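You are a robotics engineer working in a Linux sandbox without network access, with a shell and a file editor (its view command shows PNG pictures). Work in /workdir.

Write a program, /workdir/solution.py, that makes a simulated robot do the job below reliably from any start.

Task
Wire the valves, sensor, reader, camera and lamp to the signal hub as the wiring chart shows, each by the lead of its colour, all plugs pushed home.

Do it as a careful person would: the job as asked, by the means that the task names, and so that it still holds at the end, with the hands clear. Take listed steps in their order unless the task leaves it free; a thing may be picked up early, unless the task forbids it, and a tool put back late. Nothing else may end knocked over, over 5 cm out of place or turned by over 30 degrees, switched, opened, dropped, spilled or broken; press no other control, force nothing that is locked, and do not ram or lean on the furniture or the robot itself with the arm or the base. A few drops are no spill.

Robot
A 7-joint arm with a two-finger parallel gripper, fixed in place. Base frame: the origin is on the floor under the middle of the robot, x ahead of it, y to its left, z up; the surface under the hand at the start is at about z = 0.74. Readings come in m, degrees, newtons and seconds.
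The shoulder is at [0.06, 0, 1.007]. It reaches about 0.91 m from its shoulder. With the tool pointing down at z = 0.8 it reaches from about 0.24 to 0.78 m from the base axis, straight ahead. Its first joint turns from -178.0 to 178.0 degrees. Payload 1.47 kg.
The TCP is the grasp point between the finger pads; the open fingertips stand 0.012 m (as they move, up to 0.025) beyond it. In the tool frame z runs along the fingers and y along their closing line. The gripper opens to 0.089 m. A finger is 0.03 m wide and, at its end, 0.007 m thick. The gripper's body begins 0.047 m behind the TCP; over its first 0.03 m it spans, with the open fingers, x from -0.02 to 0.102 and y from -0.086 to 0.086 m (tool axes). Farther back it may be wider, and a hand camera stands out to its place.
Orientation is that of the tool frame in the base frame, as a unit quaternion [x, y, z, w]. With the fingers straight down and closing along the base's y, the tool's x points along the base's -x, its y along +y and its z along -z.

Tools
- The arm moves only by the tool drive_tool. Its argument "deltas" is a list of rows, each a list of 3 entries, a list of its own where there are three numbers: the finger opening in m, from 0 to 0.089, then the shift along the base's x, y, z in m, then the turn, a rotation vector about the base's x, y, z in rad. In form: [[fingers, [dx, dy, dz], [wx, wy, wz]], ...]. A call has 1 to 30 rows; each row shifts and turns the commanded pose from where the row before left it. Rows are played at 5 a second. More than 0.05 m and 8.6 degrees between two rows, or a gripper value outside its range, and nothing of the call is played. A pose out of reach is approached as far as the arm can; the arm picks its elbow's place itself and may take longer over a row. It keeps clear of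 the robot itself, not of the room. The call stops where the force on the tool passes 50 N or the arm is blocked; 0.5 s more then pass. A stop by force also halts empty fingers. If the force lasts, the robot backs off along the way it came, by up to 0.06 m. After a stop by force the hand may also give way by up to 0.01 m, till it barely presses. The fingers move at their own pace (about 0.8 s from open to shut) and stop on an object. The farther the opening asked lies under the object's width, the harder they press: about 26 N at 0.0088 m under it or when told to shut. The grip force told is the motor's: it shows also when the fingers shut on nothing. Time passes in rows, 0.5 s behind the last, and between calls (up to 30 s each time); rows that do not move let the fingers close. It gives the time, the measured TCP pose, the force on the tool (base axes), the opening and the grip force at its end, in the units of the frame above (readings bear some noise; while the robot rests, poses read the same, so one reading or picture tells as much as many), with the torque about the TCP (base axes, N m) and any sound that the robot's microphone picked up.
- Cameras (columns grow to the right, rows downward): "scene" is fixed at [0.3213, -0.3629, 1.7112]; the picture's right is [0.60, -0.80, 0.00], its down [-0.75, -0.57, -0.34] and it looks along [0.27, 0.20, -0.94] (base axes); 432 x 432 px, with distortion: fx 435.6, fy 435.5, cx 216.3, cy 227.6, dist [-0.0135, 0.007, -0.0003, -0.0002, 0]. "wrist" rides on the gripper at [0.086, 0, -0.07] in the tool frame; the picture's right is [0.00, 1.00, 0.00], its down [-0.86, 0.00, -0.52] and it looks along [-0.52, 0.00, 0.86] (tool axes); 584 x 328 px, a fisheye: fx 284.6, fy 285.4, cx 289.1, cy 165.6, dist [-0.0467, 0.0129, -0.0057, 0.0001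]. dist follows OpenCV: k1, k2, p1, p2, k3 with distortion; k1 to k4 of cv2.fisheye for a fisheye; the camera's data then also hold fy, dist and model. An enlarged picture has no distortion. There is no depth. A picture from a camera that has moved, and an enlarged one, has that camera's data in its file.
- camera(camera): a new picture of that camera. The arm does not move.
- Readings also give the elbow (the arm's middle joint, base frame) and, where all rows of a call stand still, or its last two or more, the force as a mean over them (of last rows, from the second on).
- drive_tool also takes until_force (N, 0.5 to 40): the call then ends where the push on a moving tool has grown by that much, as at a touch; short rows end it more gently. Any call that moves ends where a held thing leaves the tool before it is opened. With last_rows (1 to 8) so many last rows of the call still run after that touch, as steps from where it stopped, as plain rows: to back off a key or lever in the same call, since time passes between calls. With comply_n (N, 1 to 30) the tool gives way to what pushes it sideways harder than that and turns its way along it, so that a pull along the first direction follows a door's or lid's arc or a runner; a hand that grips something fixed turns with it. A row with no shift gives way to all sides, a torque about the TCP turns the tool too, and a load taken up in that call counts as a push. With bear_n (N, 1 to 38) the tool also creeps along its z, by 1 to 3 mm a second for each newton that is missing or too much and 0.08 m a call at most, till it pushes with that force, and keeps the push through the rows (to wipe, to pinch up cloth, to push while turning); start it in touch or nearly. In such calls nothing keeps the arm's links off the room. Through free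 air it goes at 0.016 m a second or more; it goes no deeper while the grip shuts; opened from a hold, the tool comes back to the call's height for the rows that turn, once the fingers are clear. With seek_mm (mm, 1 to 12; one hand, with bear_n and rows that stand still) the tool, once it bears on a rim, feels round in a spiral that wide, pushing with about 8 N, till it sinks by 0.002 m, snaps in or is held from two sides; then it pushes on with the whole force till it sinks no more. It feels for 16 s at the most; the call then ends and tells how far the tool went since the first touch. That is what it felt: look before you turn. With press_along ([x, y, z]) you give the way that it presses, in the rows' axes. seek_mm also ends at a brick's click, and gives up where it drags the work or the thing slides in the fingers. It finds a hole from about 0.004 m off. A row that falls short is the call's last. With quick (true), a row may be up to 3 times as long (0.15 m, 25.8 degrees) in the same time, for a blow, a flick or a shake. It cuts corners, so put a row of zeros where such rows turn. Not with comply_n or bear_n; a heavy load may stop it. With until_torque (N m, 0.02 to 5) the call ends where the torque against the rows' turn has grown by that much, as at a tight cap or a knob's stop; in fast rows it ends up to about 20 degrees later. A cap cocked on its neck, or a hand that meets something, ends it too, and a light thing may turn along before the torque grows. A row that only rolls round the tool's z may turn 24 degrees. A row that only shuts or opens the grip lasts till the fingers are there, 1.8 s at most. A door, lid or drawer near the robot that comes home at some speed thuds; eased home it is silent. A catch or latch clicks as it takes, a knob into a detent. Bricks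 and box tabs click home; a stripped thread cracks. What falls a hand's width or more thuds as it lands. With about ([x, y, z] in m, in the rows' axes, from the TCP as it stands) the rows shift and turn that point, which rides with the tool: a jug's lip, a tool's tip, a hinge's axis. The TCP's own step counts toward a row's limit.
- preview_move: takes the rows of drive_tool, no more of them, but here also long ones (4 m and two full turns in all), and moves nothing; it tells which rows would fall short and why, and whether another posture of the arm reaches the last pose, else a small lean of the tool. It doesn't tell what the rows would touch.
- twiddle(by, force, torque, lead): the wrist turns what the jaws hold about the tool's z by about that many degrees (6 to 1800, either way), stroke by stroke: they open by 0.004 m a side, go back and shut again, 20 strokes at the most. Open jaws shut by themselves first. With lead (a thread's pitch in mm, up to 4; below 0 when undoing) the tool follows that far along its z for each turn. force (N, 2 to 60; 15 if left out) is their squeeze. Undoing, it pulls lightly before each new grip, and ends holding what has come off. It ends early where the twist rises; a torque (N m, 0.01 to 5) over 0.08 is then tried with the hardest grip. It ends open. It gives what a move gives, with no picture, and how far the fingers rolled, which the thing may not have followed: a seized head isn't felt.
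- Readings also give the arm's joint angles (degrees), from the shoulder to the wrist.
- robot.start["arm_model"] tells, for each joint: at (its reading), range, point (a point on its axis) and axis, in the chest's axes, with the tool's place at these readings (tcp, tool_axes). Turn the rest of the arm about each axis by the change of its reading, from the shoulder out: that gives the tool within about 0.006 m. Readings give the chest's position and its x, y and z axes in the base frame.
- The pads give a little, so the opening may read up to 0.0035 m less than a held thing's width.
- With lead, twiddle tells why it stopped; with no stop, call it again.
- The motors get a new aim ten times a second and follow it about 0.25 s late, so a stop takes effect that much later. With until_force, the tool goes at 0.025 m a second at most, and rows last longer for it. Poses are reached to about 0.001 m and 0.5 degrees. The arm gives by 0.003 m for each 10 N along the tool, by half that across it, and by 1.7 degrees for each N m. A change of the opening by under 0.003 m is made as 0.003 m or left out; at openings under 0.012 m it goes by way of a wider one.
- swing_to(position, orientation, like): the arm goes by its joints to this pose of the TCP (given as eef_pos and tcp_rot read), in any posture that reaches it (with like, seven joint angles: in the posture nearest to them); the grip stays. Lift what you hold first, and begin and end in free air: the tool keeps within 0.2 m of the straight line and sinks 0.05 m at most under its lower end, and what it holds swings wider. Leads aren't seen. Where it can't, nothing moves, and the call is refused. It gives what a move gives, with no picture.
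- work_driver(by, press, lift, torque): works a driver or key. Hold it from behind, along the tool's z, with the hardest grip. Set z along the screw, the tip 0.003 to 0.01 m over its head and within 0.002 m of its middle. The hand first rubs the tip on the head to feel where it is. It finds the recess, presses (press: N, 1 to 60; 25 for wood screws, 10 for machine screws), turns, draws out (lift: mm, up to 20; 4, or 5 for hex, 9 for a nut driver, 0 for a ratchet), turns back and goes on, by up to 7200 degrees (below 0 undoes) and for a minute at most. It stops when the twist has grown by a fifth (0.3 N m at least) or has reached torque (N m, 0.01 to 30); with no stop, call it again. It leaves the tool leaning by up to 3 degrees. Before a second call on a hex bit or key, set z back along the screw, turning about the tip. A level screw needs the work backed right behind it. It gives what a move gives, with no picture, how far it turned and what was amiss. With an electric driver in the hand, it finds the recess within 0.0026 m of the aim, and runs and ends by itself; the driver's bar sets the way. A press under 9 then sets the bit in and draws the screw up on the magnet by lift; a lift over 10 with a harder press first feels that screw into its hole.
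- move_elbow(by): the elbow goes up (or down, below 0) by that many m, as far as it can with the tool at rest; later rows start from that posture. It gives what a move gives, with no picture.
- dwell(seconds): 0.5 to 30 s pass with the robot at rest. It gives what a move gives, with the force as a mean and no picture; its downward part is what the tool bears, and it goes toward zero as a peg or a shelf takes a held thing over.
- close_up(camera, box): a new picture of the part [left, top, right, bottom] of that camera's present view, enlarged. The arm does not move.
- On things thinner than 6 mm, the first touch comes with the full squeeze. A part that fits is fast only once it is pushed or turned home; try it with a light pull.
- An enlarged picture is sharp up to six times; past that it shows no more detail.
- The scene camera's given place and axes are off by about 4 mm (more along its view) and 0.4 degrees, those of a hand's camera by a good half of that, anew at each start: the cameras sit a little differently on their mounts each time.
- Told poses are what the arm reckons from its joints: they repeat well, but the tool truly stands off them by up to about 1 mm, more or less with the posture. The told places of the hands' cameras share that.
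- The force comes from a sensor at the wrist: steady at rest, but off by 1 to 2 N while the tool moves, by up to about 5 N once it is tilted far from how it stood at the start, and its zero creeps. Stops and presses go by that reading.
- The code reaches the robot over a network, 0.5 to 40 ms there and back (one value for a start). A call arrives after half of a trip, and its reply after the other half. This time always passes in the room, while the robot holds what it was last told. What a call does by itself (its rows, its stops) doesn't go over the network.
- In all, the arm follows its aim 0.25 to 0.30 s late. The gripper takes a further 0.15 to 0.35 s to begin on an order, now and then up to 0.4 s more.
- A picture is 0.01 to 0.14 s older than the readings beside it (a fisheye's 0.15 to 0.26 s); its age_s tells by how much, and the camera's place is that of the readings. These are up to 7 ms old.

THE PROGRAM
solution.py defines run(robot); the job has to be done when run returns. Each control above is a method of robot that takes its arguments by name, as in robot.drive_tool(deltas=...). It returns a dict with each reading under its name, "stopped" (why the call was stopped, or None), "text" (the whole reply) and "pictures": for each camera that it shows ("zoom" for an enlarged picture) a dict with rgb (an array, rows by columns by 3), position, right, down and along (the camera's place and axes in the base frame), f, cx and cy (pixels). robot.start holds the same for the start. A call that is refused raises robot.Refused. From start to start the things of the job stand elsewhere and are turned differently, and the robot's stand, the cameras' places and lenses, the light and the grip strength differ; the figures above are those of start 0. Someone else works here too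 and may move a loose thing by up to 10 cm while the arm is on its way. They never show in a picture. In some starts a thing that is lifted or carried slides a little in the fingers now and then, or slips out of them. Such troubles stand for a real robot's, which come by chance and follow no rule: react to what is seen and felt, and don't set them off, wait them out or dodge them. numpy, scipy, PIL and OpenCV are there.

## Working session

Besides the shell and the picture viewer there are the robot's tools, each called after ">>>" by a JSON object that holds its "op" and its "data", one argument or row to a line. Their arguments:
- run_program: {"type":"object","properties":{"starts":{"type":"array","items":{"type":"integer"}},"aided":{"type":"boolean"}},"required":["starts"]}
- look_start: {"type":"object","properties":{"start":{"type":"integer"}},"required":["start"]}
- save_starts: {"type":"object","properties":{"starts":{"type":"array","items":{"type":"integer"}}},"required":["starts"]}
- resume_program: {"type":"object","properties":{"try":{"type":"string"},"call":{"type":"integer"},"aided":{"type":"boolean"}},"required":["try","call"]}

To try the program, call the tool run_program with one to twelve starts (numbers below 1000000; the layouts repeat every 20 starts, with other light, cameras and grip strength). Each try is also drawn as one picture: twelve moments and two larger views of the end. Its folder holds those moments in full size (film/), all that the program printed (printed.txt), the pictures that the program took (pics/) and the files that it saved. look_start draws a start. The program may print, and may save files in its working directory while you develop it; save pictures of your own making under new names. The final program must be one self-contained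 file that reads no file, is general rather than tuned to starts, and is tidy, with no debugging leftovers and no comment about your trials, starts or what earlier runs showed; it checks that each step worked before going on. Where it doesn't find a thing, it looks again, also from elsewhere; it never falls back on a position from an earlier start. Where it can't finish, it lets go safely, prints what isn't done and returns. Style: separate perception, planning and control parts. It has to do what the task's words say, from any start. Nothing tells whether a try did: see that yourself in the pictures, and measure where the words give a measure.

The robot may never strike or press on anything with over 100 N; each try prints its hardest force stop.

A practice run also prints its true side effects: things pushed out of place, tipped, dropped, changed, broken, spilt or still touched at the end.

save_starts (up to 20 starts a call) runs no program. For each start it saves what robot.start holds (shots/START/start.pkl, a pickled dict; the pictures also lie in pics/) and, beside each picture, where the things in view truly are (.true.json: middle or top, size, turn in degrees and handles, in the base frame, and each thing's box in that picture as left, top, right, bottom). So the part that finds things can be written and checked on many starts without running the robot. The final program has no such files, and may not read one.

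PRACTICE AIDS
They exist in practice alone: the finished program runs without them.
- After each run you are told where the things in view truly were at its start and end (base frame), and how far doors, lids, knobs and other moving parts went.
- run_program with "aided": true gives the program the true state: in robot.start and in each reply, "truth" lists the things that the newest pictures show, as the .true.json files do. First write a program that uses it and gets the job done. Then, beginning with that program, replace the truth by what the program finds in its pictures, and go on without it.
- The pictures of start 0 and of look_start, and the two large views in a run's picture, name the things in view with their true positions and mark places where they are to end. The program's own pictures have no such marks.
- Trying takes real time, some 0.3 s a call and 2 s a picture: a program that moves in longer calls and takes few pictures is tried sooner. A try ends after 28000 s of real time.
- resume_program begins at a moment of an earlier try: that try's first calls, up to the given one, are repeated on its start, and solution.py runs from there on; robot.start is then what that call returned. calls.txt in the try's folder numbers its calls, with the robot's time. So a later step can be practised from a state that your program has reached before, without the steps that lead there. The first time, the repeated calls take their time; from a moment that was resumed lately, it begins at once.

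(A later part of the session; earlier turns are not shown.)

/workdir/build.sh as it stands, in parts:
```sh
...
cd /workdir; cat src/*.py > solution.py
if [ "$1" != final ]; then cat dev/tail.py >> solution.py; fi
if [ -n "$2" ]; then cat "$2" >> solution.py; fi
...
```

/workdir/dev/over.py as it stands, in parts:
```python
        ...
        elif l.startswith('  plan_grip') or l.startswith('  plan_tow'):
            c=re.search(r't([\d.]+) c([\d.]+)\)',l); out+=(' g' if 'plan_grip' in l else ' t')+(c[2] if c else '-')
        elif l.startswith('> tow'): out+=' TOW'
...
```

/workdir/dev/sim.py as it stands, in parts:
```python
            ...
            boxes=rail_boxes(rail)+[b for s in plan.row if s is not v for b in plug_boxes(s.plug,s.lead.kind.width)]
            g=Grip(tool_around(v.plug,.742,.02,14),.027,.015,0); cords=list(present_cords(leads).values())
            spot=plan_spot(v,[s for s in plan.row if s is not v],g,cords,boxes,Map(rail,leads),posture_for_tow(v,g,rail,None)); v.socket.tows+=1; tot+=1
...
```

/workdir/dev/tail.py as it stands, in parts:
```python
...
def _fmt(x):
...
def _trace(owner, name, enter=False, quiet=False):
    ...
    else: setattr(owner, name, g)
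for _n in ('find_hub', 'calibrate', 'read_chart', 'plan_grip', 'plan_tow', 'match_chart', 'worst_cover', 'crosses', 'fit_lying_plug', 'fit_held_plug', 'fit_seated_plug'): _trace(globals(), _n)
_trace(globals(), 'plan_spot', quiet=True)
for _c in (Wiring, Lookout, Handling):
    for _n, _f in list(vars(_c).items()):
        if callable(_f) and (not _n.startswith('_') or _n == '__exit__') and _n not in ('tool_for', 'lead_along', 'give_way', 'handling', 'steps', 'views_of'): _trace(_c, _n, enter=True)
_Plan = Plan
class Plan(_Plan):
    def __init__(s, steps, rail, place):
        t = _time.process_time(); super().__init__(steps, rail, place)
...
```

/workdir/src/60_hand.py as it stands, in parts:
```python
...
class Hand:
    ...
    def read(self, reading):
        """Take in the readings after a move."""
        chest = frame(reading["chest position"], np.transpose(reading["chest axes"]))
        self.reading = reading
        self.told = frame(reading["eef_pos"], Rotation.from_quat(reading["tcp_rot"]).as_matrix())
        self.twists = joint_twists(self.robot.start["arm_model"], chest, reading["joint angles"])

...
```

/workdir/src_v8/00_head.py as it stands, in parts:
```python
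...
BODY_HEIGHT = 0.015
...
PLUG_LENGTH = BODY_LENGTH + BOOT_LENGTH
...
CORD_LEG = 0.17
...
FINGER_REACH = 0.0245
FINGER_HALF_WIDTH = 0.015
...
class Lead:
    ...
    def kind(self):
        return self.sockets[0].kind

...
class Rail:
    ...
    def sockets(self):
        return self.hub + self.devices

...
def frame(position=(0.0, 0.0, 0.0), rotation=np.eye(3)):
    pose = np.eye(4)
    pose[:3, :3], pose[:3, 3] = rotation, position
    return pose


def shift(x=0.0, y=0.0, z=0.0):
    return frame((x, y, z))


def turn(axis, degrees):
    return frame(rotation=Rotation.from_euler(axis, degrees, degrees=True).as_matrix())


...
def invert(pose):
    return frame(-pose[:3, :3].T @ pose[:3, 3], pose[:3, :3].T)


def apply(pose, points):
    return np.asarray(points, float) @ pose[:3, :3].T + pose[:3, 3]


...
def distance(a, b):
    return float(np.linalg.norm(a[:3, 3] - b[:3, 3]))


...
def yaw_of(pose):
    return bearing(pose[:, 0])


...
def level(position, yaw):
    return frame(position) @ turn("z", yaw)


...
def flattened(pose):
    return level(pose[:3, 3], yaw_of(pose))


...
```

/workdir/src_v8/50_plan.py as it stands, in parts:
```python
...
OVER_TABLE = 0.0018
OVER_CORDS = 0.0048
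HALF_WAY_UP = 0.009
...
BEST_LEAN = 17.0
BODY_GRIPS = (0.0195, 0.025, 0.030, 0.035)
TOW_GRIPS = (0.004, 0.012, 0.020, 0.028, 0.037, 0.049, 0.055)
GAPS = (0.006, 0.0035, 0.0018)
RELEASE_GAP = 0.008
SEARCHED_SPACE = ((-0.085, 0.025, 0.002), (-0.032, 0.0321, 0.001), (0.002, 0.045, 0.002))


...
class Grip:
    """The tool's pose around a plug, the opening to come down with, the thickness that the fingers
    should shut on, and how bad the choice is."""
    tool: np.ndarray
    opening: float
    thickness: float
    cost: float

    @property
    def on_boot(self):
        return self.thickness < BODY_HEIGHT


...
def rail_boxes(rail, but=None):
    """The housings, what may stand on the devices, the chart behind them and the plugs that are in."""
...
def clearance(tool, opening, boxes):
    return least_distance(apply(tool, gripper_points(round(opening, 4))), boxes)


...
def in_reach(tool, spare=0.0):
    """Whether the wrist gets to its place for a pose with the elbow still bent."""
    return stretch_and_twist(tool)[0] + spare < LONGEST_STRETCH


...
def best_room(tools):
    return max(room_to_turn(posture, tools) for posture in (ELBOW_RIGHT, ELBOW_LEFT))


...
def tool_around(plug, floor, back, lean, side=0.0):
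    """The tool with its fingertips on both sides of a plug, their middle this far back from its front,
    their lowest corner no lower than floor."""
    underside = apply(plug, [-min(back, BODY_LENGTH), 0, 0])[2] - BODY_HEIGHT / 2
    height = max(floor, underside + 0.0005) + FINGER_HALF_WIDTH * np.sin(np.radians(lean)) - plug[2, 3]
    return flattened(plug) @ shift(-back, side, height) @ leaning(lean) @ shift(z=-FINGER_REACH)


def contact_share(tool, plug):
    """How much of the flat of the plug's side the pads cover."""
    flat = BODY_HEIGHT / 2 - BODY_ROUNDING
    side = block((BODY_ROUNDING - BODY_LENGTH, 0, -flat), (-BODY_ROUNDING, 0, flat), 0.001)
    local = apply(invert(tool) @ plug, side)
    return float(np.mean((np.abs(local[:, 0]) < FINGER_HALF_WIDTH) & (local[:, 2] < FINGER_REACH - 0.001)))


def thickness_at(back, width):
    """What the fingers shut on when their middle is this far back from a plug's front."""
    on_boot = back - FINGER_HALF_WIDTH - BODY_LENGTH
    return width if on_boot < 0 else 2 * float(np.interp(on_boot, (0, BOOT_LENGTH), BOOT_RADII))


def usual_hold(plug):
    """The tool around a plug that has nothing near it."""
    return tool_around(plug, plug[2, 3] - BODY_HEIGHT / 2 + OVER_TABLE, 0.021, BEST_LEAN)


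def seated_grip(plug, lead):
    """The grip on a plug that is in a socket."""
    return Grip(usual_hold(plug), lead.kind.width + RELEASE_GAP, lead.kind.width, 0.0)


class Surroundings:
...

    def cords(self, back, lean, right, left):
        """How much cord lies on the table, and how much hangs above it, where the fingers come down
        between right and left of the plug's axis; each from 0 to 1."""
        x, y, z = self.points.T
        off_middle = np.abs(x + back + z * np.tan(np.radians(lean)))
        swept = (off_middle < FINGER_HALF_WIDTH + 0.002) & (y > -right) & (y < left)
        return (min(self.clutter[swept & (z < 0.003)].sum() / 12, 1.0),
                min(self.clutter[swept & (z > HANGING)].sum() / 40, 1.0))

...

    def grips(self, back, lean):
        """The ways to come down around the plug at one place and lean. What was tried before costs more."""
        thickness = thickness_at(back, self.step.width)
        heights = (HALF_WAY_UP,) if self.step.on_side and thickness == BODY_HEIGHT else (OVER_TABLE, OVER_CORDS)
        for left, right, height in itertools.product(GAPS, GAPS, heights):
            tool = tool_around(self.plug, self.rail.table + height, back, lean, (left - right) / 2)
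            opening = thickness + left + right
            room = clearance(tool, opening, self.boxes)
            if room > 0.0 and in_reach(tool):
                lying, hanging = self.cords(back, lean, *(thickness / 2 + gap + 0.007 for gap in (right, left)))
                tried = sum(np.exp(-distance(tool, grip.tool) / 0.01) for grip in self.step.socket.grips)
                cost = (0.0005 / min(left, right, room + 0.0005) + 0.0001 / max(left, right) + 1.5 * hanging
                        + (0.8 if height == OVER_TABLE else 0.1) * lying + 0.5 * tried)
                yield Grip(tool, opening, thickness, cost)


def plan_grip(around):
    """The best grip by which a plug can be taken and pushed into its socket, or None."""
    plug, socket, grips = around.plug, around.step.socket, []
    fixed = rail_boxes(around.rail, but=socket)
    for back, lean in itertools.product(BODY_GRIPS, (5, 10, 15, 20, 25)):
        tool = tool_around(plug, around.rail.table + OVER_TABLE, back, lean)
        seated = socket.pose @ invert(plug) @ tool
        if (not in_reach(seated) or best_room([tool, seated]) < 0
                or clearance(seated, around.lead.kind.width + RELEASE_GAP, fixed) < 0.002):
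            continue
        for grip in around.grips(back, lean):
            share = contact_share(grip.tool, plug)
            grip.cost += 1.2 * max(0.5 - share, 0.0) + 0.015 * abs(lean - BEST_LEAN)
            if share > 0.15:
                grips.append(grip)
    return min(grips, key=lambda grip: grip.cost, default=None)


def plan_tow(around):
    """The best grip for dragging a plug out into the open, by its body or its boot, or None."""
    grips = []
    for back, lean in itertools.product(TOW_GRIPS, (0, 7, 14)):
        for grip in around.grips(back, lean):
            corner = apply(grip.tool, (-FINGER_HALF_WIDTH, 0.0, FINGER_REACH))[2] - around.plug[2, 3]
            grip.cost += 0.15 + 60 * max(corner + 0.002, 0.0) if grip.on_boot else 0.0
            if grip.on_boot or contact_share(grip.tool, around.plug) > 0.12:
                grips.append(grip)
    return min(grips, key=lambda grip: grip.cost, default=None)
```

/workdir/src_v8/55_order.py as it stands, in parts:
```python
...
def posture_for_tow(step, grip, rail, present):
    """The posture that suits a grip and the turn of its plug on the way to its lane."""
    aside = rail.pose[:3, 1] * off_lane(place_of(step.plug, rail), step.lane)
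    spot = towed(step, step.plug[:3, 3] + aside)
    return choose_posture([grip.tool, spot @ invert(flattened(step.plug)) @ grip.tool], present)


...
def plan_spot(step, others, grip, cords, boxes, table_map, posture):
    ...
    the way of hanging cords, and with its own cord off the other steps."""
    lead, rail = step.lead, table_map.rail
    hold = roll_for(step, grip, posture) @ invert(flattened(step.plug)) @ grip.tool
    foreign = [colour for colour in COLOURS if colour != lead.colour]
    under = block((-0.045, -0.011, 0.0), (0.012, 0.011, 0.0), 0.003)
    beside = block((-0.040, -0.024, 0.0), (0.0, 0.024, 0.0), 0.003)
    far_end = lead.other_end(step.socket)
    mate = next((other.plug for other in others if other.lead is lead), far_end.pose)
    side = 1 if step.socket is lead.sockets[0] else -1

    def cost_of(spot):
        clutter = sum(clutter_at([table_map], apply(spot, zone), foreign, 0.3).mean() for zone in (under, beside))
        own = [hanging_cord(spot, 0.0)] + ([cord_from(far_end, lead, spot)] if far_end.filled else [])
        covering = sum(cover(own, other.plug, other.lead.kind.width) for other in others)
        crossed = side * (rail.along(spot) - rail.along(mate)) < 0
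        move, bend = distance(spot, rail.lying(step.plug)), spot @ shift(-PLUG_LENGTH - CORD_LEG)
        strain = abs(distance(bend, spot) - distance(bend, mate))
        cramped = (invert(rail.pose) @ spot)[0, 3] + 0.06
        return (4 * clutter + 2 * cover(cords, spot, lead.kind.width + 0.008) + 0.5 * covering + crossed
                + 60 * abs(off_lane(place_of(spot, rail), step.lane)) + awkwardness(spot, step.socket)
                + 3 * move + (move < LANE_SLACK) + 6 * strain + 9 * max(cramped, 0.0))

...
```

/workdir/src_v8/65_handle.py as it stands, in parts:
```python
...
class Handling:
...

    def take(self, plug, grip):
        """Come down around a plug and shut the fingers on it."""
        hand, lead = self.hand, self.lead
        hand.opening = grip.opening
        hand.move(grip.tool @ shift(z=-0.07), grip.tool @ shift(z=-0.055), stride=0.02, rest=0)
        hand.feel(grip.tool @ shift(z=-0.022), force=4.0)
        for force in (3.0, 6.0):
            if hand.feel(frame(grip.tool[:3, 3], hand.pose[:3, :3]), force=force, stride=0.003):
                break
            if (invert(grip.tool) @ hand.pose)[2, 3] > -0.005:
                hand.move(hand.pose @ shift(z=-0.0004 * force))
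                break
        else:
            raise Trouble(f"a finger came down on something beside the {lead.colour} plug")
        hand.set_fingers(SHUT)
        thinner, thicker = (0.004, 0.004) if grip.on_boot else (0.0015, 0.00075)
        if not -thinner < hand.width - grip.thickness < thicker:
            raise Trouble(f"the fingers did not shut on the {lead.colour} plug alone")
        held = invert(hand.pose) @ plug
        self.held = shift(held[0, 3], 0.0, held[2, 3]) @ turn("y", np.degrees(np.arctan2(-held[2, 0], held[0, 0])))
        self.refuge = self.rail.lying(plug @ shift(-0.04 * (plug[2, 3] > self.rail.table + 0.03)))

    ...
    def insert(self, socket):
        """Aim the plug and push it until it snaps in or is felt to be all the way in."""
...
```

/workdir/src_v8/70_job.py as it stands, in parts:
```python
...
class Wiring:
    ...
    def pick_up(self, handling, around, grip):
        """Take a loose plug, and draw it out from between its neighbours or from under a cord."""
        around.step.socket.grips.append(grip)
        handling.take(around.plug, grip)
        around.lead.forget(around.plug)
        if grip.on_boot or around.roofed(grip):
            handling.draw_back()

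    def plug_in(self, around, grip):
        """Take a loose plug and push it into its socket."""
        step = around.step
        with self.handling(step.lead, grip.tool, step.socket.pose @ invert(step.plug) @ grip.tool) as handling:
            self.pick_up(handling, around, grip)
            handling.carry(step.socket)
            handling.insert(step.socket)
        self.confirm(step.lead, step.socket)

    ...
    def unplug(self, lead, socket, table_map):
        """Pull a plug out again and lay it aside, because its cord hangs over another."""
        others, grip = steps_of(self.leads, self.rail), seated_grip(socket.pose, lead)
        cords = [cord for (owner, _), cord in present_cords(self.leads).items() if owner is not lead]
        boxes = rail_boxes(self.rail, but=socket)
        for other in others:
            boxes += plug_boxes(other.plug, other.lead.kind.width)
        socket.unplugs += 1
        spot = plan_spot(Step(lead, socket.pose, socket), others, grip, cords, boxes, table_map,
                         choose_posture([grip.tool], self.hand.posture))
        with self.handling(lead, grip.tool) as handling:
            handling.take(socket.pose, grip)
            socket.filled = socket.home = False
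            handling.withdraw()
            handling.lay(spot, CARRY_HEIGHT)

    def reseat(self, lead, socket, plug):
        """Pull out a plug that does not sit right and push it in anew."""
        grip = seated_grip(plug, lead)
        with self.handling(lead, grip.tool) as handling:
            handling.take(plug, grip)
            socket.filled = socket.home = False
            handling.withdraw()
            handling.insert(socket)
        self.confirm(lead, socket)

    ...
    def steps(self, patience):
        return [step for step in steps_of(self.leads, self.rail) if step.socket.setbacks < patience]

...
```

```bash
cd /workdir && cat dev/sub.py && python - <<'E'
import sys; sys.path.insert(0,'dev')
def sub(p,a,b,n=1):
    s=open(p).read(); assert s.count(a)==n,(a,s.count(a)); open(p,'w').write(s.replace(a,b))
def between(p,a,z,b):
    s=open(p).read(); i=s.index(a); j=s.index(z,i) if z else len(s); open(p,'w').write(s[:i]+b+s[j:])
P='src/50_plan.py'
sub(P,"GAPS = (0.006, 0.0035, 0.0018)\n","GAPS = (0.006, 0.0035, 0.0018)\nSKEWS = (0.0, 12.0, -12.0, 24.0, -24.0)\nSKEW_COST = 0.03\n")
between(P,'''    """The tool's pose around a plug, the opening''','    opening: float','''    """The tool's pose around a plug, the plug's pose once the fingers have set it straight, the opening to come
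    down with, the thickness that the fingers should shut on, and how bad the choice is."""
    tool: np.ndarray
    plug: np.ndarray
''')
sub(P,"return Grip(usual_hold(plug), lead.kind.width","return Grip(usual_hold(plug), plug, lead.kind.width")
between(P,'    def cords(self','        swept =','''    def cords(self, back, lean, skew, right, left):
        """How much cord lies on the table, and how much hangs above it, where the fingers come down
        between right and left of their middle; each from 0 to 1."""
        x, y, z = apply(turn("z", -skew) @ shift(back), self.points).T
        off_middle = np.abs(x + z * np.tan(np.radians(lean)))
''')
between(P,'    def grips(self',None,'''    def grips(self, back, lean, skew):
        """The ways to come down around the plug at one place, lean and skew. What was tried before costs more."""
        plug, thickness = skewed(self.plug, back, skew), thickness_at(back, self.step.width)
        breadth = (thickness + 2 * FINGER_HALF_WIDTH * abs(np.sin(np.radians(skew)))) / np.cos(np.radians(skew))
        heights = (HALF_WAY_UP,) if self.step.on_side and thickness == BODY_HEIGHT else (OVER_TABLE, OVER_CORDS)
        for left, right, height in itertools.product(GAPS, GAPS, heights):
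            tool = tool_around(plug, self.rail.table + height, back, lean, (left - right) / 2)
            opening = breadth + left + right
            room = clearance(tool, opening, self.boxes)
            if room > 0.0 and in_reach(tool):
                lying, hanging = self.cords(back, lean, skew, *(breadth / 2 + gap + 0.007 for gap in (right, left)))
                tried = sum(np.exp(-distance(tool, grip.tool) / 0.01) for grip in self.step.socket.grips)
                cost = (0.0005 / min(left, right, room + 0.0005) + 0.0001 / max(left, right) + 1.5 * hanging
                        + (0.8 if height == OVER_TABLE else 0.1) * lying + 0.5 * tried + SKEW_COST * abs(skew))
                yield Grip(tool, plug, opening, thickness, cost)


def plugging_grips(around, skew):
    """The grips by which a plug can be taken and pushed into its socket."""
    socket = around.step.socket
    fixed = rail_boxes(around.rail, but=socket)
    for back, lean in itertools.product(BODY_GRIPS, (5, 10, 15, 20, 25)):
        plug = skewed(around.plug, back, skew)
        tool = tool_around(plug, around.rail.table + OVER_TABLE, back, lean)
        seated = socket.pose @ invert(plug) @ tool
        if (not in_reach(seated) or best_room([tool, seated]) < 0
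                or clearance(seated, around.lead.kind.width + RELEASE_GAP, fixed) < 0.002):
            continue
        for grip in around.grips(back, lean, skew):
            share = contact_share(grip.tool, plug)
            grip.cost += 1.2 * max(0.5 - share, 0.0) + 0.015 * abs(lean - BEST_LEAN)
            if share > 0.15:
                yield grip


def towing_grips(around, skew):
    """The grips for dragging a plug out into the open, by its body or its boot."""
    for back, lean in itertools.product(TOW_GRIPS, (0, 7, 14)):
        for grip in around.grips(back, lean, skew):
            corner = apply(grip.tool, (-FINGER_HALF_WIDTH, 0.0, FINGER_REACH))[2] - around.plug[2, 3]
            grip.cost += 0.15 + 60 * max(corner + 0.002, 0.0) if grip.on_boot else 0.0
            if grip.on_boot or contact_share(grip.tool, grip.plug) > 0.12:
                yield grip


def best_grip(grips, around):
    """The best of the plugging or the towing grips, or None. Skewed ones are worked out only where they may pay."""
    best = None
    for skew in SKEWS:
        if best is None or best.cost > SKEW_COST * abs(skew):
            best = min(filter(None, [best, *grips(around, skew)]), key=lambda grip: grip.cost, default=None)
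    return best


''')
sub(P,'def contact_share(','''def skewed(plug, back, skew):
    """How a plug lies after fingers have shut on it that stood at an angle to it, this far back from its front."""
    pivot = apply(plug, (-back, 0.0, 0.0))
    return level(pivot, skew) @ frame(-pivot) @ plug


def contact_share(''')
P='src/55_order.py'
sub(P,"invert(flattened(step.plug)) @ grip.tool","invert(flattened(grip.plug)) @ grip.tool",2)
sub(P,"""    def cost_of(spot):
""","""    old_bend = step.plug @ shift(-PLUG_LENGTH - CORD_LEG)

    def cost_of(spot):
""")
sub(P,"""lead.sockets[0] else -1

    old_bend""","""lead.sockets[0] else -1
    old_bend""")
sub(P,"""        cramped = (""","""        sprung = far_end.filled * max(PLUG_LENGTH + CORD_LEG - distance(old_bend, spot), 0.0)
        cramped = (""")
sub(P,"+ 6 * strain + 9 *","+ 6 * strain + 15 * sprung + 9 *")
sub(P,"""the way of hanging cords, and with its own cord off the other steps.\"\"\"""","""the way of hanging cords, with its own cord off the other steps and not squeezed so that it springs forward.\"\"\"""")
P='src/65_handle.py'
sub(P,"""    def take(self, plug, grip):
        \"\"\"Come down around a plug and shut the fingers on it.\"\"\"
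        hand, lead = self.hand, self.lead
""","""    def take(self, grip):
        \"\"\"Come down around the plug and shut the fingers on it.\"\"\"
        hand, lead, plug = self.hand, self.lead, grip.plug
""")
P='src/70_job.py'
sub(P,"handling.take(around.plug, grip)","handling.take(grip)")
sub(P,"handling.take(socket.pose, grip)","handling.take(grip)")
sub(P,"handling.take(plug, grip)","handling.take(grip)")
sub(P,"step.socket.pose @ invert(step.plug) @ grip.tool","step.socket.pose @ invert(grip.plug) @ grip.tool")
sub(P,"plan_grip(around)","best_grip(plugging_grips, around)")
sub(P,"plan_tow(around)","best_grip(towing_grips, around)",2)
P='dev/tail.py'
sub(P,"'plan_grip', 'plan_tow', ","")
sub(P,"_trace(globals(), 'plan_spot', quiet=True)\n","""_trace(globals(), 'plan_spot', quiet=True)
_best_grip = best_grip
def best_grip(grips, around):
    t = _time.process_time(); r = _best_grip(grips, around)
    print(f"  {'plan_grip' if grips is plugging_grips else 'plan_tow'}[{_fmt(around)}] = {_fmt(r)} skew{(yaw_of(r.plug) - yaw_of(around.plug)) if r else 0:.0f} cpu{_time.process_time() - t:.1f}", flush=True)
    return r
""")
sub('dev/over.py',"(c[2] if c else '-')","(c[2] if c else '-')+(('s'+k[1]) if (k:=re.search(r'skew(-?[1-9]\\d*)',l)) else '')")
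sub('dev/sim.py',"Grip(tool_around(v.plug,.742,.02,14),","Grip(tool_around(v.plug,.742,.02,14),v.plug,")
E
tail -c 300 src/50_plan.py | cat -A | tail -4; awk 'length>120' src/*.py
cat > dev/x_skew.py <<'E'
_run1 = _run
def _run(robot):
    global SKEWS, SKEW_COST, _LIMIT
    SKEW_COST = 0.0; _LIMIT = 270
    SKEWS = (24.0, -24.0) if robot.start["joint angles"][0] > 0 else (12.0, -12.0)
    _run1(robot)
E
./build.sh dev dev/x_skew.py
```

```text
def sub(p,*pairs):
    p='/workdir/src/'+p; s=open(p).read()
    for a,b in zip(pairs[::2],pairs[1::2]):
        assert s.count(a)==1,(p,a,s.count(a)); s=s.replace(a,b)
    open(p,'w').write(s)
def between(p,a,b,new):
    p='/workdir/src/'+p; s=open(p).read(); i=s.index(a); j=s.index(b,i) if b else len(s)
    open(p,'w').write(s[:i]+new+s[j:])
            best = min(filter(None, [best, *grips(around, skew)]), key=lambda grip: grip.cost, default=None)$
    return best$
$
$
2222 solution.py
```

```bash
cd /workdir && python - <<'E'
import sys; sys.path.insert(0,'dev')
from sub import *
sub('55_order.py',"    old_bend = step.plug @ shift(-PLUG_LENGTH - CORD_LEG)\n","    anchor = step.plug @ shift(-PLUG_LENGTH - CORD_LEG) if far_end.filled and not step.socket.filled else None\n",
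"        sprung = far_end.filled * max(PLUG_LENGTH + CORD_LEG - distance(old_bend, spot), 0.0)\n","        squeeze = 0.0 if anchor is None else PLUG_LENGTH + CORD_LEG - distance(anchor, spot)\n",
"+ 6 * strain + 15 * sprung + 9 * max(cramped, 0.0))","+ 6 * strain + 15 * max(squeeze, 0.0) + 9 * max(cramped, 0.0))")
E
awk 'length>120' src/*.py; ./build.sh dev dev/x_skew.py; sed -n '/^def plan_spot/,$p' src/55_order.py
```

```text
2222 solution.py
def plan_spot(step, others, grip, cords, boxes, table_map, posture):
    """Where to lay a step's plug down: near by and in its lane, with room for the fingers on both sides, out of
    the way of hanging cords, with its own cord off the other steps and not squeezed so that it springs forward."""
    lead, rail = step.lead, table_map.rail
    hold = roll_for(step, grip, posture) @ invert(flattened(grip.plug)) @ grip.tool
    foreign = [colour for colour in COLOURS if colour != lead.colour]
    under = block((-0.045, -0.011, 0.0), (0.012, 0.011, 0.0), 0.003)
    beside = block((-0.040, -0.024, 0.0), (0.0, 0.024, 0.0), 0.003)
    far_end = lead.other_end(step.socket)
    mate = next((other.plug for other in others if other.lead is lead), far_end.pose)
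    side = 1 if step.socket is lead.sockets[0] else -1
    anchor = step.plug @ shift(-PLUG_LENGTH - CORD_LEG) if far_end.filled and not step.socket.filled else None

    def cost_of(spot):
        clutter = sum(clutter_at([table_map], apply(spot, zone), foreign, 0.3).mean() for zone in (under, beside))
        own = [hanging_cord(spot, 0.0)] + ([cord_from(far_end, lead, spot)] if far_end.filled else [])
        covering = sum(cover(own, other.plug, other.lead.kind.width) for other in others)
        crossed = side * (rail.along(spot) - rail.along(mate)) < 0
        move, bend = distance(spot, rail.lying(step.plug)), spot @ shift(-PLUG_LENGTH - CORD_LEG)
        strain = abs(distance(bend, spot) - distance(bend, mate))
        squeeze = 0.0 if anchor is None else PLUG_LENGTH + CORD_LEG - distance(anchor, spot)
        cramped = (invert(rail.pose) @ spot)[0, 3] + 0.06
        return (4 * clutter + 2 * cover(cords, spot, lead.kind.width + 0.008) + 0.5 * covering + crossed
                + 60 * abs(off_lane(place_of(spot, rail), step.lane)) + awkwardness(spot, step.socket)
                + 3 * move + (move < LANE_SLACK) + 6 * strain + 15 * max(squeeze, 0.0) + 9 * max(cramped, 0.0))

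    def feasible(spot):
        tool = spot @ hold
        return (distance(spot, mate) < 0.3 and in_reach(tool) and room_to_turn(posture, [tool]) > 0
                and clearance(tool, grip.opening, boxes) > 0.001
                and least_distance(apply(spot, np.vstack([under, beside])), boxes) > 0.005)

    across = np.clip(rail.along(step.plug), *step.lane) + np.arange(-0.12, 0.121, 0.005)
    places = apply(rail.pose, grid(np.arange(-0.045, -0.17, -0.015), across, [BODY_HEIGHT / 2 - SOCKET_HEIGHT]))
    spot = next(filter(feasible, sorted((towed(step, place) for place in places), key=cost_of)), None)
    if spot is None:
        raise Trouble(f"there is no free place for the {lead.colour} plug")
    return spot
```

>>> {"op": "run_program", "data": {
  "starts": [160,170,162,177],
  "aided": true
}}

```text
start 160: the program ran to its end; ended at 577 s after 280 calls; force stops 0; side effects: none; picture: runs/026_start160/film.png
truly, at the start (base frame, m): red lead middle [0.487, 0.058, 0.743]; red plug middle [0.596, 0.048, 0.747], turned -107.0 degrees; red plug middle [0.602, 0.024, 0.747], turned -101.0 degrees; blue lead middle [0.542, 0.125, 0.743]; blue plug middle [0.653, 0.168, 0.747], turned -82.0 degrees; blue plug middle [0.66, 0.116, 0.747], turned -82.0 degrees; yellow lead middle [0.527, -0.035, 0.743]; yellow plug middle [0.646, -0.015, 0.747], turned -93.0 degrees; yellow plug middle [0.643, -0.067, 0.747], turned -93.0 degrees; black lead middle [0.498, -0.149, 0.743]; black plug middle [0.61, -0.108, 0.747], turned -82.0 degrees; black plug middle [0.616, -0.159, 0.747], turned -82.0 degrees; green lead middle [0.54, -0.42, 0.743]; green plug middle [0.645, -0.365, 0.747], turned -75.0 degrees; green plug middle [0.658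, -0.415, 0.747], turned -75.0 degrees; purple lead middle [0.472, -0.25, 0.743]
truly, at the end (base frame, m): red lead middle [0.5, 0.163, 0.744]; red plug middle [0.623, 0.159, 0.747], turned -97.0 degrees; red plug middle [0.603, 0.118, 0.747], turned -102.0 degrees; blue lead middle [0.525, 0.212, 0.743]; blue plug middle [0.636, 0.238, 0.747], turned -67.0 degrees; yellow lead middle [0.526, -0.036, 0.743]; yellow plug middle [0.645, -0.015, 0.747], turned -90.0 degrees; yellow plug middle [0.643, -0.067, 0.747], turned -93.0 degrees; black lead middle [0.584, -0.19, 0.76]; black plug middle [0.693, -0.115, 0.78], turned -90.0 degrees; black plug middle [0.693, -0.265, 0.78], turned -90.0 degrees; green lead middle [0.597, -0.281, 0.764]; green plug middle [0.693, -0.155, 0.78], turned -88.0 degrees; green plug middle [0.693, -0.4, 0.78], turned -91.0 degrees; purple lead middle [0.592, -0.284, 0.768]; purple plug middle [0.695, -0.195, 0.78], turned -90.0 degrees
most recent call last):
  File "solution.py", line 2214, in run
    try: _run(_Robot(robot))
         ~~~~^^^^^^^^^^^^^^^
  File "solution.py", line 2222, in _run
    _run1(robot)
    ~~~~~^^^^^^^
  File "solution.py", line 2107, in run
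    Wiring(hand, rail, leads).run()
    ~~~~~~~~~~~~~~~~~~~~~~~~~~~~~^^
  File "solution.py", line 2169, in g
    try: r = f(*a, **k)
             ~^^^^^^^^^
  File "solution.py", line 2095, in run
    self.work_round(number * SETBACKS_PER_ROUND)
    ~~~~~~~~~~~~~~~^^^^^^^^^^^^^^^^^^^^^^^^^^^^^
  File "solution.py", line 2169, in g
    try: r = f(*a, **k)
             ~^^^^^^^^^
  File "solution.py", line 2091, in work_round
    attempt(self.advance, patience)
    ~~~~~~~^^^^^^^^^^^^^^^^^^^^^^^^
  File "solution.py", line 187, in attempt
    return step(*arguments)
  File "solution.py", line 2194, in _adv
    if _N[0] > _LIMIT: raise SystemError('time limit')
                       ^^^^^^^^^^^^^^^^^^^^^^^^^^^^^^^
SystemError: time limit
                                                                                                                                                                                                                                                                                                                                                                                                                                                                                                                                                                                                                                                                                                                                                                                                                                                                                                                                                                                                                                                                                                                                                                                                                                                                                                                                                                                                                                                                                                                                                            
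END 946 s real

start 170: the program ran to its end; ended at 567 s after 272 calls; force stops 0; side effects: none; picture: runs/026_start170/film.png
truly, at the start (base frame, m): red lead middle [0.52, 0.08, 0.743]; red plug middle [0.637, 0.095, 0.747], turned -95.0 degrees; red plug middle [0.632, 0.043, 0.747], turned -95.0 degrees; blue lead middle [0.497, 0.239, 0.743]; blue plug middle [0.614, 0.217, 0.747], turned -114.0 degrees; blue plug middle [0.593, 0.169, 0.747], turned -114.0 degrees; yellow lead middle [0.513, -0.027, 0.743]; yellow plug middle [0.631, 0.001, 0.747], turned -89.0 degrees; yellow plug middle [0.631, -0.051, 0.747], turned -89.0 degrees; black lead middle [0.485, -0.11, 0.743]; black plug middle [0.603, -0.103, 0.747], turned -100.0 degrees; black plug middle [0.595, -0.155, 0.747], turned -100.0 degrees; green lead middle [0.494, -0.347, 0.743]; green plug middle [0.613, -0.349, 0.747], turned -104.0 degrees; green plug middle [0.6, -0.4, 0.747], turned -104.0 degrees; purple lead middle [0.537, -0.212, 0.743]
truly, at the end (base frame, m): red lead middle [0.519, 0.122, 0.743]; red plug middle [0.632, 0.164, 0.747], turned -78.0 degrees; red plug middle [0.633, 0.12, 0.747], turned -81.0 degrees; blue lead middle [0.511, 0.276, 0.743]; blue plug middle [0.632, 0.283, 0.747], turned -94.0 degrees; blue plug middle [0.619, 0.24, 0.747], turned -99.0 degrees; yellow lead middle [0.513, -0.027, 0.743]; yellow plug middle [0.631, 0.001, 0.747], turned -89.0 degrees; yellow plug middle [0.631, -0.051, 0.747], turned -89.0 degrees; black lead middle [0.584, -0.19, 0.761]; black plug middle [0.693, -0.115, 0.78], turned -90.0 degrees; black plug middle [0.693, -0.265, 0.78], turned -91.0 degrees; green lead middle [0.5, -0.361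, 0.743]; green plug middle [0.619, -0.369, 0.747], turned -106.0 degrees; green plug middle [0.604, -0.413, 0.747], turned -105.0 degrees; purple lead middle [0.583, -0.264, 0.76]
most recent call last):
  File "solution.py", line 2214, in run
    try: _run(_Robot(robot))
         ~~~~^^^^^^^^^^^^^^^
  File "solution.py", line 2222, in _run
    _run1(robot)
    ~~~~~^^^^^^^
  File "solution.py", line 2107, in run
    Wiring(hand, rail, leads).run()
    ~~~~~~~~~~~~~~~~~~~~~~~~~~~~~^^
  File "solution.py", line 2169, in g
    try: r = f(*a, **k)
             ~^^^^^^^^^
  File "solution.py", line 2095, in run
    self.work_round(number * SETBACKS_PER_ROUND)
    ~~~~~~~~~~~~~~~^^^^^^^^^^^^^^^^^^^^^^^^^^^^^
  File "solution.py", line 2169, in g
    try: r = f(*a, **k)
             ~^^^^^^^^^
  File "solution.py", line 2091, in work_round
    attempt(self.advance, patience)
    ~~~~~~~^^^^^^^^^^^^^^^^^^^^^^^^
  File "solution.py", line 187, in attempt
    return step(*arguments)
  File "solution.py", line 2194, in _adv
    if _N[0] > _LIMIT: raise SystemError('time limit')
                       ^^^^^^^^^^^^^^^^^^^^^^^^^^^^^^^
SystemError: time limit
                                                                                                                                                                                                                                                                                                                                                                                                                                                                                                                                                                                                                                                                                                                                                                                                                                                                                                                                                                                                                                                                                                                                                                                                                                                                                   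                                                                                                                                                                                                                                                                         
END 823 s real

start 162: the program ran to its end; ended at 601 s after 290 calls; force stops 0; side effects: none; picture: runs/026_start162/film.png
truly, at the start (base frame, m): red lead middle [0.446, 0.216, 0.743]; red plug middle [0.564, 0.225, 0.747], turned -99.0 degrees; red plug middle [0.557, 0.173, 0.747], turned -99.0 degrees; blue lead middle [0.547, 0.266, 0.743]; blue plug middle [0.644, 0.311, 0.747], turned -61.0 degrees; blue plug middle [0.67, 0.266, 0.747], turned -61.0 degrees; yellow lead middle [0.537, 0.122, 0.743]; yellow plug middle [0.652, 0.161, 0.747], turned -84.0 degrees; yellow plug middle [0.657, 0.109, 0.747], turned -84.0 degrees; black lead middle [0.482, 0.026, 0.743]; black plug middle [0.6, 0.043, 0.747], turned -95.0 degrees; black plug middle [0.595, -0.009, 0.747], turned -95.0 degrees; green lead middle [0.532, -0.226, 0.743]; green plug middle [0.647, -0.197, 0.747], turned -88.0 degrees; green plug middle [0.649, -0.249, 0.747], turned -88.0 degrees; purple lead middle [0.495, -0.1, 0.743]
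truly, at the end (base frame, m): red lead middle [0.489, 0.293, 0.743]; red plug middle [0.604, 0.315, 0.747], turned -87.0 degrees; red plug middle [0.604, 0.269, 0.747], turned -95.0 degrees; blue lead middle [0.517, 0.361, 0.743]; blue plug middle [0.603, 0.427, 0.747], turned -44.0 degrees; blue plug middle [0.635, 0.387, 0.747], turned -52.0 degrees; yellow lead middle [0.537, 0.122, 0.743]; yellow plug middle [0.652, 0.161, 0.747], turned -84.0 degrees; yellow plug middle [0.657, 0.109, 0.747], turned -84.0 degrees; black lead middle [0.583, -0.039, 0.762]; black plug middle [0.693, 0.035, 0.78], turned -90.0 degrees; black plug middle [0.693, -0.115, 0.78], turned -91.0 degrees; green lead middle [0.567, -0.092, 0.753]; green plug middle [0.693, -0.005, 0.78], turned -90.0 degrees; green plug middle [0.629, -0.239, 0.747], turned -136.0 degrees; purple lead middle [0.583, -0.11, 0.761]
most recent call last):
  File "solution.py", line 2214, in run
    try: _run(_Robot(robot))
         ~~~~^^^^^^^^^^^^^^^
  File "solution.py", line 2222, in _run
    _run1(robot)
    ~~~~~^^^^^^^
  File "solution.py", line 2107, in run
    Wiring(hand, rail, leads).run()
    ~~~~~~~~~~~~~~~~~~~~~~~~~~~~~^^
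  File "solution.py", line 2169, in g
    try: r = f(*a, **k)
             ~^^^^^^^^^
  File "solution.py", line 2095, in run
    self.work_round(number * SETBACKS_PER_ROUND)
    ~~~~~~~~~~~~~~~^^^^^^^^^^^^^^^^^^^^^^^^^^^^^
  File "solution.py", line 2169, in g
    try: r = f(*a, **k)
             ~^^^^^^^^^
  File "solution.py", line 2091, in work_round
    attempt(self.advance, patience)
    ~~~~~~~^^^^^^^^^^^^^^^^^^^^^^^^
  File "solution.py", line 187, in attempt
    return step(*arguments)
  File "solution.py", line 2194, in _adv
    if _N[0] > _LIMIT: raise SystemError('time limit')
                       ^^^^^^^^^^^^^^^^^^^^^^^^^^^^^^^
SystemError: time limit
                                                                                                                                                                                                                                                                                                                                                                                                                                                                                                                                                                                                                                                                                                                                                                                                                                                                                                                                                                                                                                                                                                                                                                                                                                                                                                                                                                                                                                                                                                                                                            
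END 909 s real

start 177: the program ran to its end; ended at 502 s after 274 calls; force stops 0; side effects: none; picture: runs/026_start177/film.png
truly, at the start (base frame, m): red lead middle [0.519, 0.089, 0.743]; red plug middle [0.635, 0.113, 0.747], turned -91.0 degrees; red plug middle [0.634, 0.061, 0.747], turned -91.0 degrees; blue lead middle [0.535, 0.18, 0.743]; blue plug middle [0.639, 0.235, 0.747], turned -75.0 degrees; blue plug middle [0.653, 0.185, 0.747], turned -75.0 degrees; yellow lead middle [0.507, 0.002, 0.743]; yellow plug middle [0.627, 0.011, 0.747], turned -98.0 degrees; yellow plug middle [0.62, -0.04, 0.747], turned -98.0 degrees; black lead middle [0.513, -0.11, 0.743]; black plug middle [0.631, -0.103, 0.747], turned -100.0 degrees; black plug middle [0.623, -0.155, 0.747], turned -100.0 degrees; green lead middle [0.536, -0.379, 0.743]; green plug middle [0.653, -0.357, 0.747], turned -92.0 degrees; green plug middle [0.651, -0.409, 0.747], turned -92.0 degrees; purple lead middle [0.527, -0.201, 0.743]
truly, at the end (base frame, m): red lead middle [0.517, 0.11, 0.743]; red plug middle [0.626, 0.162, 0.747], turned -72.0 degrees; red plug middle [0.632, 0.119, 0.747], turned -76.0 degrees; blue lead middle [0.541, 0.204, 0.743]; blue plug middle [0.631, 0.282, 0.747], turned -59.0 degrees; blue plug middle [0.651, 0.241, 0.747], turned -63.0 degrees; yellow lead middle [0.507, 0.002, 0.743]; yellow plug middle [0.627, 0.011, 0.747], turned -98.0 degrees; yellow plug middle [0.62, -0.04, 0.747], turned -98.0 degrees; black lead middle [0.583, -0.19, 0.761]; black plug middle [0.693, -0.115, 0.78], turned -90.0 degrees; black plug middle [0.693, -0.265, 0.78], turned -91.0 degrees; green lead middle [0.597, -0.277, 0.766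]; green plug middle [0.693, -0.155, 0.78], turned -90.0 degrees; green plug middle [0.693, -0.401, 0.78], turned -90.0 degrees; purple lead middle [0.583, -0.261, 0.759]
most recent call last):
  File "solution.py", line 2214, in run
    try: _run(_Robot(robot))
         ~~~~^^^^^^^^^^^^^^^
  File "solution.py", line 2222, in _run
    _run1(robot)
    ~~~~~^^^^^^^
  File "solution.py", line 2107, in run
    Wiring(hand, rail, leads).run()
    ~~~~~~~~~~~~~~~~~~~~~~~~~~~~~^^
  File "solution.py", line 2169, in g
    try: r = f(*a, **k)
             ~^^^^^^^^^
  File "solution.py", line 2095, in run
    self.work_round(number * SETBACKS_PER_ROUND)
    ~~~~~~~~~~~~~~~^^^^^^^^^^^^^^^^^^^^^^^^^^^^^
  File "solution.py", line 2169, in g
    try: r = f(*a, **k)
             ~^^^^^^^^^
  File "solution.py", line 2091, in work_round
    attempt(self.advance, patience)
    ~~~~~~~^^^^^^^^^^^^^^^^^^^^^^^^
  File "solution.py", line 187, in attempt
    return step(*arguments)
  File "solution.py", line 2194, in _adv
    if _N[0] > _LIMIT: raise SystemError('time limit')
                       ^^^^^^^^^^^^^^^^^^^^^^^^^^^^^^^
SystemError: time limit
                                                                                                                                                                                                                                                                                                                                                                                                                                                                                                                                                                                                                                                                                                                                                                                                                                                                                                                                                                                                                                                                                                                                                                                                                                                                                             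                                                                                                                                                                                                                                                               
END 829 s real
```

```bash
cd /workdir/dev; python over.py 026 | cut -c1-200; cat > t62.py <<'E'
import re,glob,sys
for f in sorted(glob.glob(f'../runs/{sys.argv[1]}*/printed.txt')):
    L=open(f).read().split('\n'); out=[]
    for i,l in enumerate(L):
        if l.startswith('> take'):
            t=re.search(r' t([\d.]+) c',l)[1]
            seg=[]
            for k in L[i+1:i+12]:
                if not k.startswith('    #'): break
                seg.append(k)
            out.append(t+'>'+re.search(r' o([\d.]+) j',seg[-1])[1])
    print(f[8:20],' '.join(out))
E
python t62.py 026
```

```text
===== 026_start160
 ~ ~ SCAN AUDIT
#28 94s bluD* [670,169,746 y7] t0.10s24 TOW(650,289 y23)
#44 151s bluH1* [678,115,746 y-4] t0.10s24 TOW(650,240 y13)
#60 219s redD* [612,43,746 y-16] hang-red1.0 t0.31s-24 TOW(650,160 y-0) back
#81 302s redH2* [582,12,746 y-39] t0.10s24 TOW(620,111 y-24)
#97 355s purD [601,-291,746 y-6] g0.48s24 t0.10s24 IN <snap> 0.1/9
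#131 458s purH6 [610,-230,746 y25] g0.21s24 t0.10s24 IN <snap> -0.1/10
#163 543s blaD [633,-158,746 y7] g0.40s24 t0.10s24 IN seek <snap> -0.7/9
#196 668s blaH4 [627,-101,746 y34] g0.18s24 t0.10s24 IN <snap> -0.9/9
#223 752s greH5 [661,-361,746 y14] g0.17s24 t0.10s24 IN <snap> -0.2/8
#250 835s greD [660,-399,748 y-45] g0.14s24 t0.10s24 IN seek <snap> -0.2/9
Traceback (most recent call last):
SystemError: time limit
END 946 s real
===== 026_start162
 ~ ~ SCAN AUDIT
#39 135s bluD* [660,317,748 y29] t0.10s12 TOW(620,444 y45)
#59 214s bluH1* [687,271,748 y16] hang-yellow0.6 t0.10s12 TOW(650,395 y33)
#75 270s redD* [582,220,748 y-8] t0.10s12 TOW(620,315 y3)
#91 318s redH2* [575,165,748 y-22] t0.11s12 TOW(620,266 y-7)
#107 368s greD* [665,-250,748 y1] t0.10s12 TOW(649,-262 y-0)
#127 431s greH5* [664,-197,748 y1] t0.10s12 TOW(650,-223 y-2)
#143 479s purD [625,-138,748 y-5] g0.40s12 t0.10s12 IN <snap> 0.0/10
#173 559s purH6 [632,-82,748 y14] g0.29s12 t0.10s12 IN <snap> -0.1/10
#204 647s blaD [613,-11,748 y-4] g0.34s12 t0.10s12 IN <snap> -0.5/9
#233 730s blaH4 [617,47,748 y37] g0.17s12 t0.10s12 IN <snap> seek -0.5/9
#263 826s greH5 [649,-224,748 y-2] g0.24s12 t0.12s12 IN <snap> -0.2/9
Traceback (most recent call last):
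SystemError: time limit
END 909 s real
===== 026_start170
 ~ !robot refused: it found no way there; nothing moved. ~ ~ SCAN AUDIT
#42 142s greD* [616,-403,746 y-13] t0.10s12 TOW(619,-416 y-15)
#58 193s greH5* [629,-353,746 y-13] t0.10s12 TOW(634,-372 y-16)
#74 245s bluD* [628,210,746 y-23] t0.10s12 TOW(649,280 y-13)
#94 302s bluH1* [608,162,746 y-23] t0.10s12 TOW(634,236 y-13)
#110 352s redD* [653,93,746 y-5] t0.10s12 TOW(649,166 y4)
#126 401s redH2* [649,41,746 y-5] t0.10s12 TOW(649,122 y5)
#142 452s purD [662,-263,746 y-11] g0.55s12 t0.10s12 IN <snap> 0.2/10
#178 542s purH6 [674,-208,746 y10] g0.26s-12 t0.10s12 IN <snap> 0.0/10
#209 624s blaD [611,-157,746 y-9] g0.34s12 t0.10s12 IN <snap> -0.3/10
#241 713s blaH4 [620,-98,746 y36] g0.17s12 t0.10s12 IN seek <snap> -0.8/9
Traceback (most recent call last):
SystemError: time limit
END 823 s real
===== 026_start177
 ~ ~ SCAN AUDIT
#28 95s greH5* [669,-358 y-1] t0.10s24 TOW(649,-368 y-3)
#44 150s bluD* [655,238 y15] t0.10s24 TOW(649,289 y21)
#60 208s bluH1* [669,188 y15] t0.10s24 TOW(664,245 y23)
#76 259s redD* [652,112 y-1] t0.10s24 TOW(649,165 y6)
#92 303s redH2* [651,60 y-1] t0.10s24 TOW(649,121 y7)
#108 350s purD [643,-268 y-18] g0.39s24 t0.10s24 IN <snap> 0.6/10
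#138 437s purH6 [663,-214 y12] g0.33s-24 t0.10s24 IN <snap> 0.0/10
#164 507s blaD [640,-158 y-9] g0.34s24 t0.10s24 IN <snap> seek -1.0/8
#194 592s blaH4 [649,-100 y27] g0.17s24 t0.10s24 IN <snap> -1.0/9
#223 674s greH5 [654,-368 y-3] g0.48s-24 t0.17s-24 IN <snap> -0.5/8
#250 764s greD [657,-404 y-46] g0.34s24 t0.10s24 IN <snap> -0.5/9
Traceback (most recent call last):
SystemError: time limit
END 829 s real
026_start160 15.0>15.2 15.0>15.2 6.7>3.3 15.0>14.8 19.0>19.2 19.0>19.2 19.0>19.2 19.0>19.2 15.0>15.2 15.0>15.2
026_start162 15.0>15.3 15.0>15.3 15.0>15.0 15.0>15.3 15.0>15.3 15.0>15.3 19.0>19.0 19.0>19.0 19.0>19.0 19.0>19.0 15.0>15.3
026_start170 15.0>15.1 15.0>15.1 15.0>15.1 15.0>15.1 15.0>14.8 15.0>15.1 19.0>19.2 19.0>18.9 19.0>19.2 19.0>18.9
026_start177 15.0>15.2 15.0>15.2 15.0>15.2 15.0>14.8 15.0>14.8 19.0>19.2 19.0>18.8 19.0>19.2 19.0>19.2 15.0>15.2 15.0>15.2
```

```bash
cd /workdir/runs && head -12 026_start170/printed.txt | cut -c1-260; for d in 025* 026*; do echo -n "$d "; head -4 $d/printed.txt | grep -oE "t=[0-9.]+|j\[[^]]*\]|STOPPED.*" | tr '\n' ' ' | tr -s ' '; echo; done
```

```text
    #1 drive_tool 11 {} 2.8s t=3.0 (440.4,0.8,1029.6 y0.3 p-19.9 r-0.2) F[ 0.1  0.3 -0.1] o88.7 j[-35 -40  29 143  26  55 159] 
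    #2 swing_to 0 {'position': [0.5316, 0.0, 0.9787], 'like': [-32.3, 0.0, 32.3, 115.0, 0.0, 65.0, 0.0]} 3.3s t=6.8 (532.0,0.4,979.0 y179.9 p-0.2 r0.0) F[ 0.2 -0.1 -0.2] o88.7 j[-30   0  30 115   0  65   0] 
Setback: the robot refused: it found no way there; nothing moved.
    #3 drive_tool 27 {} 4.8s t=12.8 (439.6,-0.2,1030.9 y-0.1 p-20.0 r0.1) F[ 0.1  0.  -0.3] o88.7 j[-53 -48  40 142  40  63 148] 
    #4 swing_to 0 {'position': [0.5316, 0.0, 0.9787], 'like': [-46.5, 0.0, 46.5, 115.0, 0.0, 65.0, 0.0]} 3.1s t=16.4 (531.4,0.3,978.6 y179.9 p-0.0 r-0.1) F[ 0.4  0.  -0.2] o88.7 j[-45   0  45 115   0  65   0] 
    #5 swing_to 0 {'position': [0.44, 0.0, 1.03], 'like': [-85.0, 65.0, 85.0, 120.0, -80.0, 55.0, -130.0]} 3.1s t=20.0 (439.9,0.1,1030.4 y0.1 p-20.2 r0.1) F[ 0.3  0.1 -0.3] o88.7 j[-108   64  132  140  -56   78 -136] 
    #6 drive_tool 6 {} 2.0s t=21.9 (610.5,-0.4,939.2 y-0.1 p0.2 r-0.2) F[ 0.2 -0.2 -0.2] o88.7 j[ -60   51   85   96  -52   82 -148] 
    #7 drive_tool 30 {} 5.0s t=28.4 (610.3,-0.1,939.7 y160.0 p-0.1 r0.0) F[ 0.3  0.1 -0.5] o88.7 j[-45  25  53 100 -22  66  35] 
    #8 drive_tool 24 {} 5.1s t=34.0 (610.0,0.2,939.3 y-0.2 p-0.2 r0.1) F[ 0.1  0.  -0.5] o88.7 j[ 19  17 -21 101   7  63 175] 
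    #9 move_elbow 0 {'by': -0.16199999999999992} 2.2s t=36.1 (610.2,0.3,940.0 y-0.2 p-0.3 r-0.1) F[ 0.2  0.  -0.5] o88.7 j[  58   73 -102   95   72   99  140] 
    #10 drive_tool 6 {} 1.8s t=37.8 (524.7,-10.2,941.6 y0.2 p-24.8 r-0.1) F[-0.03  0.07 -0.18] o88.7 j[  87   80 -112  137   87   82  125] 
    #11 camera 0 {} 1.9s
025_start140 t=1.5 j[ 66 -58 -47 140 -51 73 -140] t=5.0 j[ 52 0 -52 115 0 65 0] t=8.2 j[ 92 80 -132 138 68 97 128] t=10.0 j[ 58 72 -101 94 71 100 140] 
025_start141 t=1.5 j[ 70 -62 -48 140 -54 77 -137] t=4.9 j[ 54 0 -54 115 0 65 0] t=8.1 j[ 92 80 -132 138 67 97 128] t=9.8 j[ 58 72 -101 95 70 99 140] 
025_start143 t=2.4 j[-22 -37 18 144 16 52 168] t=6.4 j[-14 0 14 115 0 65 0] t=9.8 j[-108 64 132 139 -56 79 -136] t=11.5 j[ -60 52 85 96 -52 82 -147] 
025_start144 t=1.4 j[ 57 -51 -43 141 -43 66 -146] t=5.0 j[ 47 0 -47 115 0 65 0] t=8.3 j[ 92 81 -132 138 68 97 127] t=10.0 j[ 58 72 -101 94 71 100 140] 
025_start146 t=1.6 j[ 58 -52 -43 141 -44 66 -145] t=5.2 j[ 44 0 -44 115 0 65 0] t=8.4 j[ 92 80 -132 138 68 97 127] t=10.1 j[ 58 72 -101 94 70 99 140] 
025_start149 t=1.4 j[ 70 -61 -48 140 -54 76 -137] t=4.9 j[ 53 0 -53 115 0 65 0] t=8.2 j[ 92 80 -132 138 67 96 128] t=10.1 j[ 58 71 -101 95 70 99 140] 
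025_start150 t=2.0 j[-31 -39 26 144 23 54 162] t=5.9 j[-22 0 22 115 0 65 0] t=9.3 j[-108 64 132 140 -56 78 -136] t=11.0 j[ -60 52 85 97 -52 82 -148] 
025_start153 t=1.4 j[ 64 -56 -46 140 -49 71 -141] t=5.0 j[ 49 0 -49 115 0 65 0] t=8.2 j[ 91 81 -132 138 68 98 127] t=10.1 j[ 58 72 -101 95 70 99 140] 
025_start155 t=1.4 j[ 69 -60 -48 140 -53 75 -138] t=4.8 j[ 52 0 -52 115 0 65 0] t=8.1 j[ 92 80 -132 138 68 97 128] t=10.2 j[ 58 72 -101 94 70 99 140] 
025_start156 t=2.0 j[ 31 -39 -25 144 -23 54 -162] t=6.0 j[ 26 0 -26 115 0 65 0] t=9.2 j[ 92 80 -132 138 67 96 128] t=11.2 j[ 58 71 -101 95 70 99 140] 
025_start157 t=2.2 j[-27 -38 22 144 19 53 165] t=6.2 j[-20 0 20 115 0 65 0] t=9.6 j[-108 64 132 140 -56 78 -136] t=11.5 j[ -60 52 85 96 -52 83 -148] 
025_start158 t=3.6 j[-36 -41 29 143 27 55 159] t=8.2 j[-30 0 30 115 0 65 0] t=11.6 j[-108 64 132 140 -56 78 -136] t=13.3 j[ -60 52 85 96 -52 83 -148] 
026_start160 t=1.4 j[ 69 -61 -48 140 -53 76 -137] t=4.8 j[ 53 0 -53 115 0 65 0] t=8.1 j[ 92 81 -132 138 68 97 127] t=9.8 j[ 58 72 -101 95 71 99 140] 
026_start162 t=2.0 j[-26 -38 22 144 19 53 165] t=6.0 j[-20 0 20 115 0 65 0] t=9.3 j[-108 64 132 140 -56 78 -136] t=11.1 j[ -60 52 85 96 -52 83 -147] 
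026_start170 t=3.0 j[-35 -40 29 143 26 55 159] t=6.8 j[-30 0 30 115 0 65 0] t=12.8 j[-53 -48 40 142 40 63 148] 
026_start177 t=1.4 j[ 78 -70 -49 138 -60 85 -132] t=4.7 j[ 65 0 -64 115 0 65 0] t=7.9 j[ 92 80 -132 138 68 97 128] t=9.7 j[ 58 71 -100 95 70 98 140] 
```

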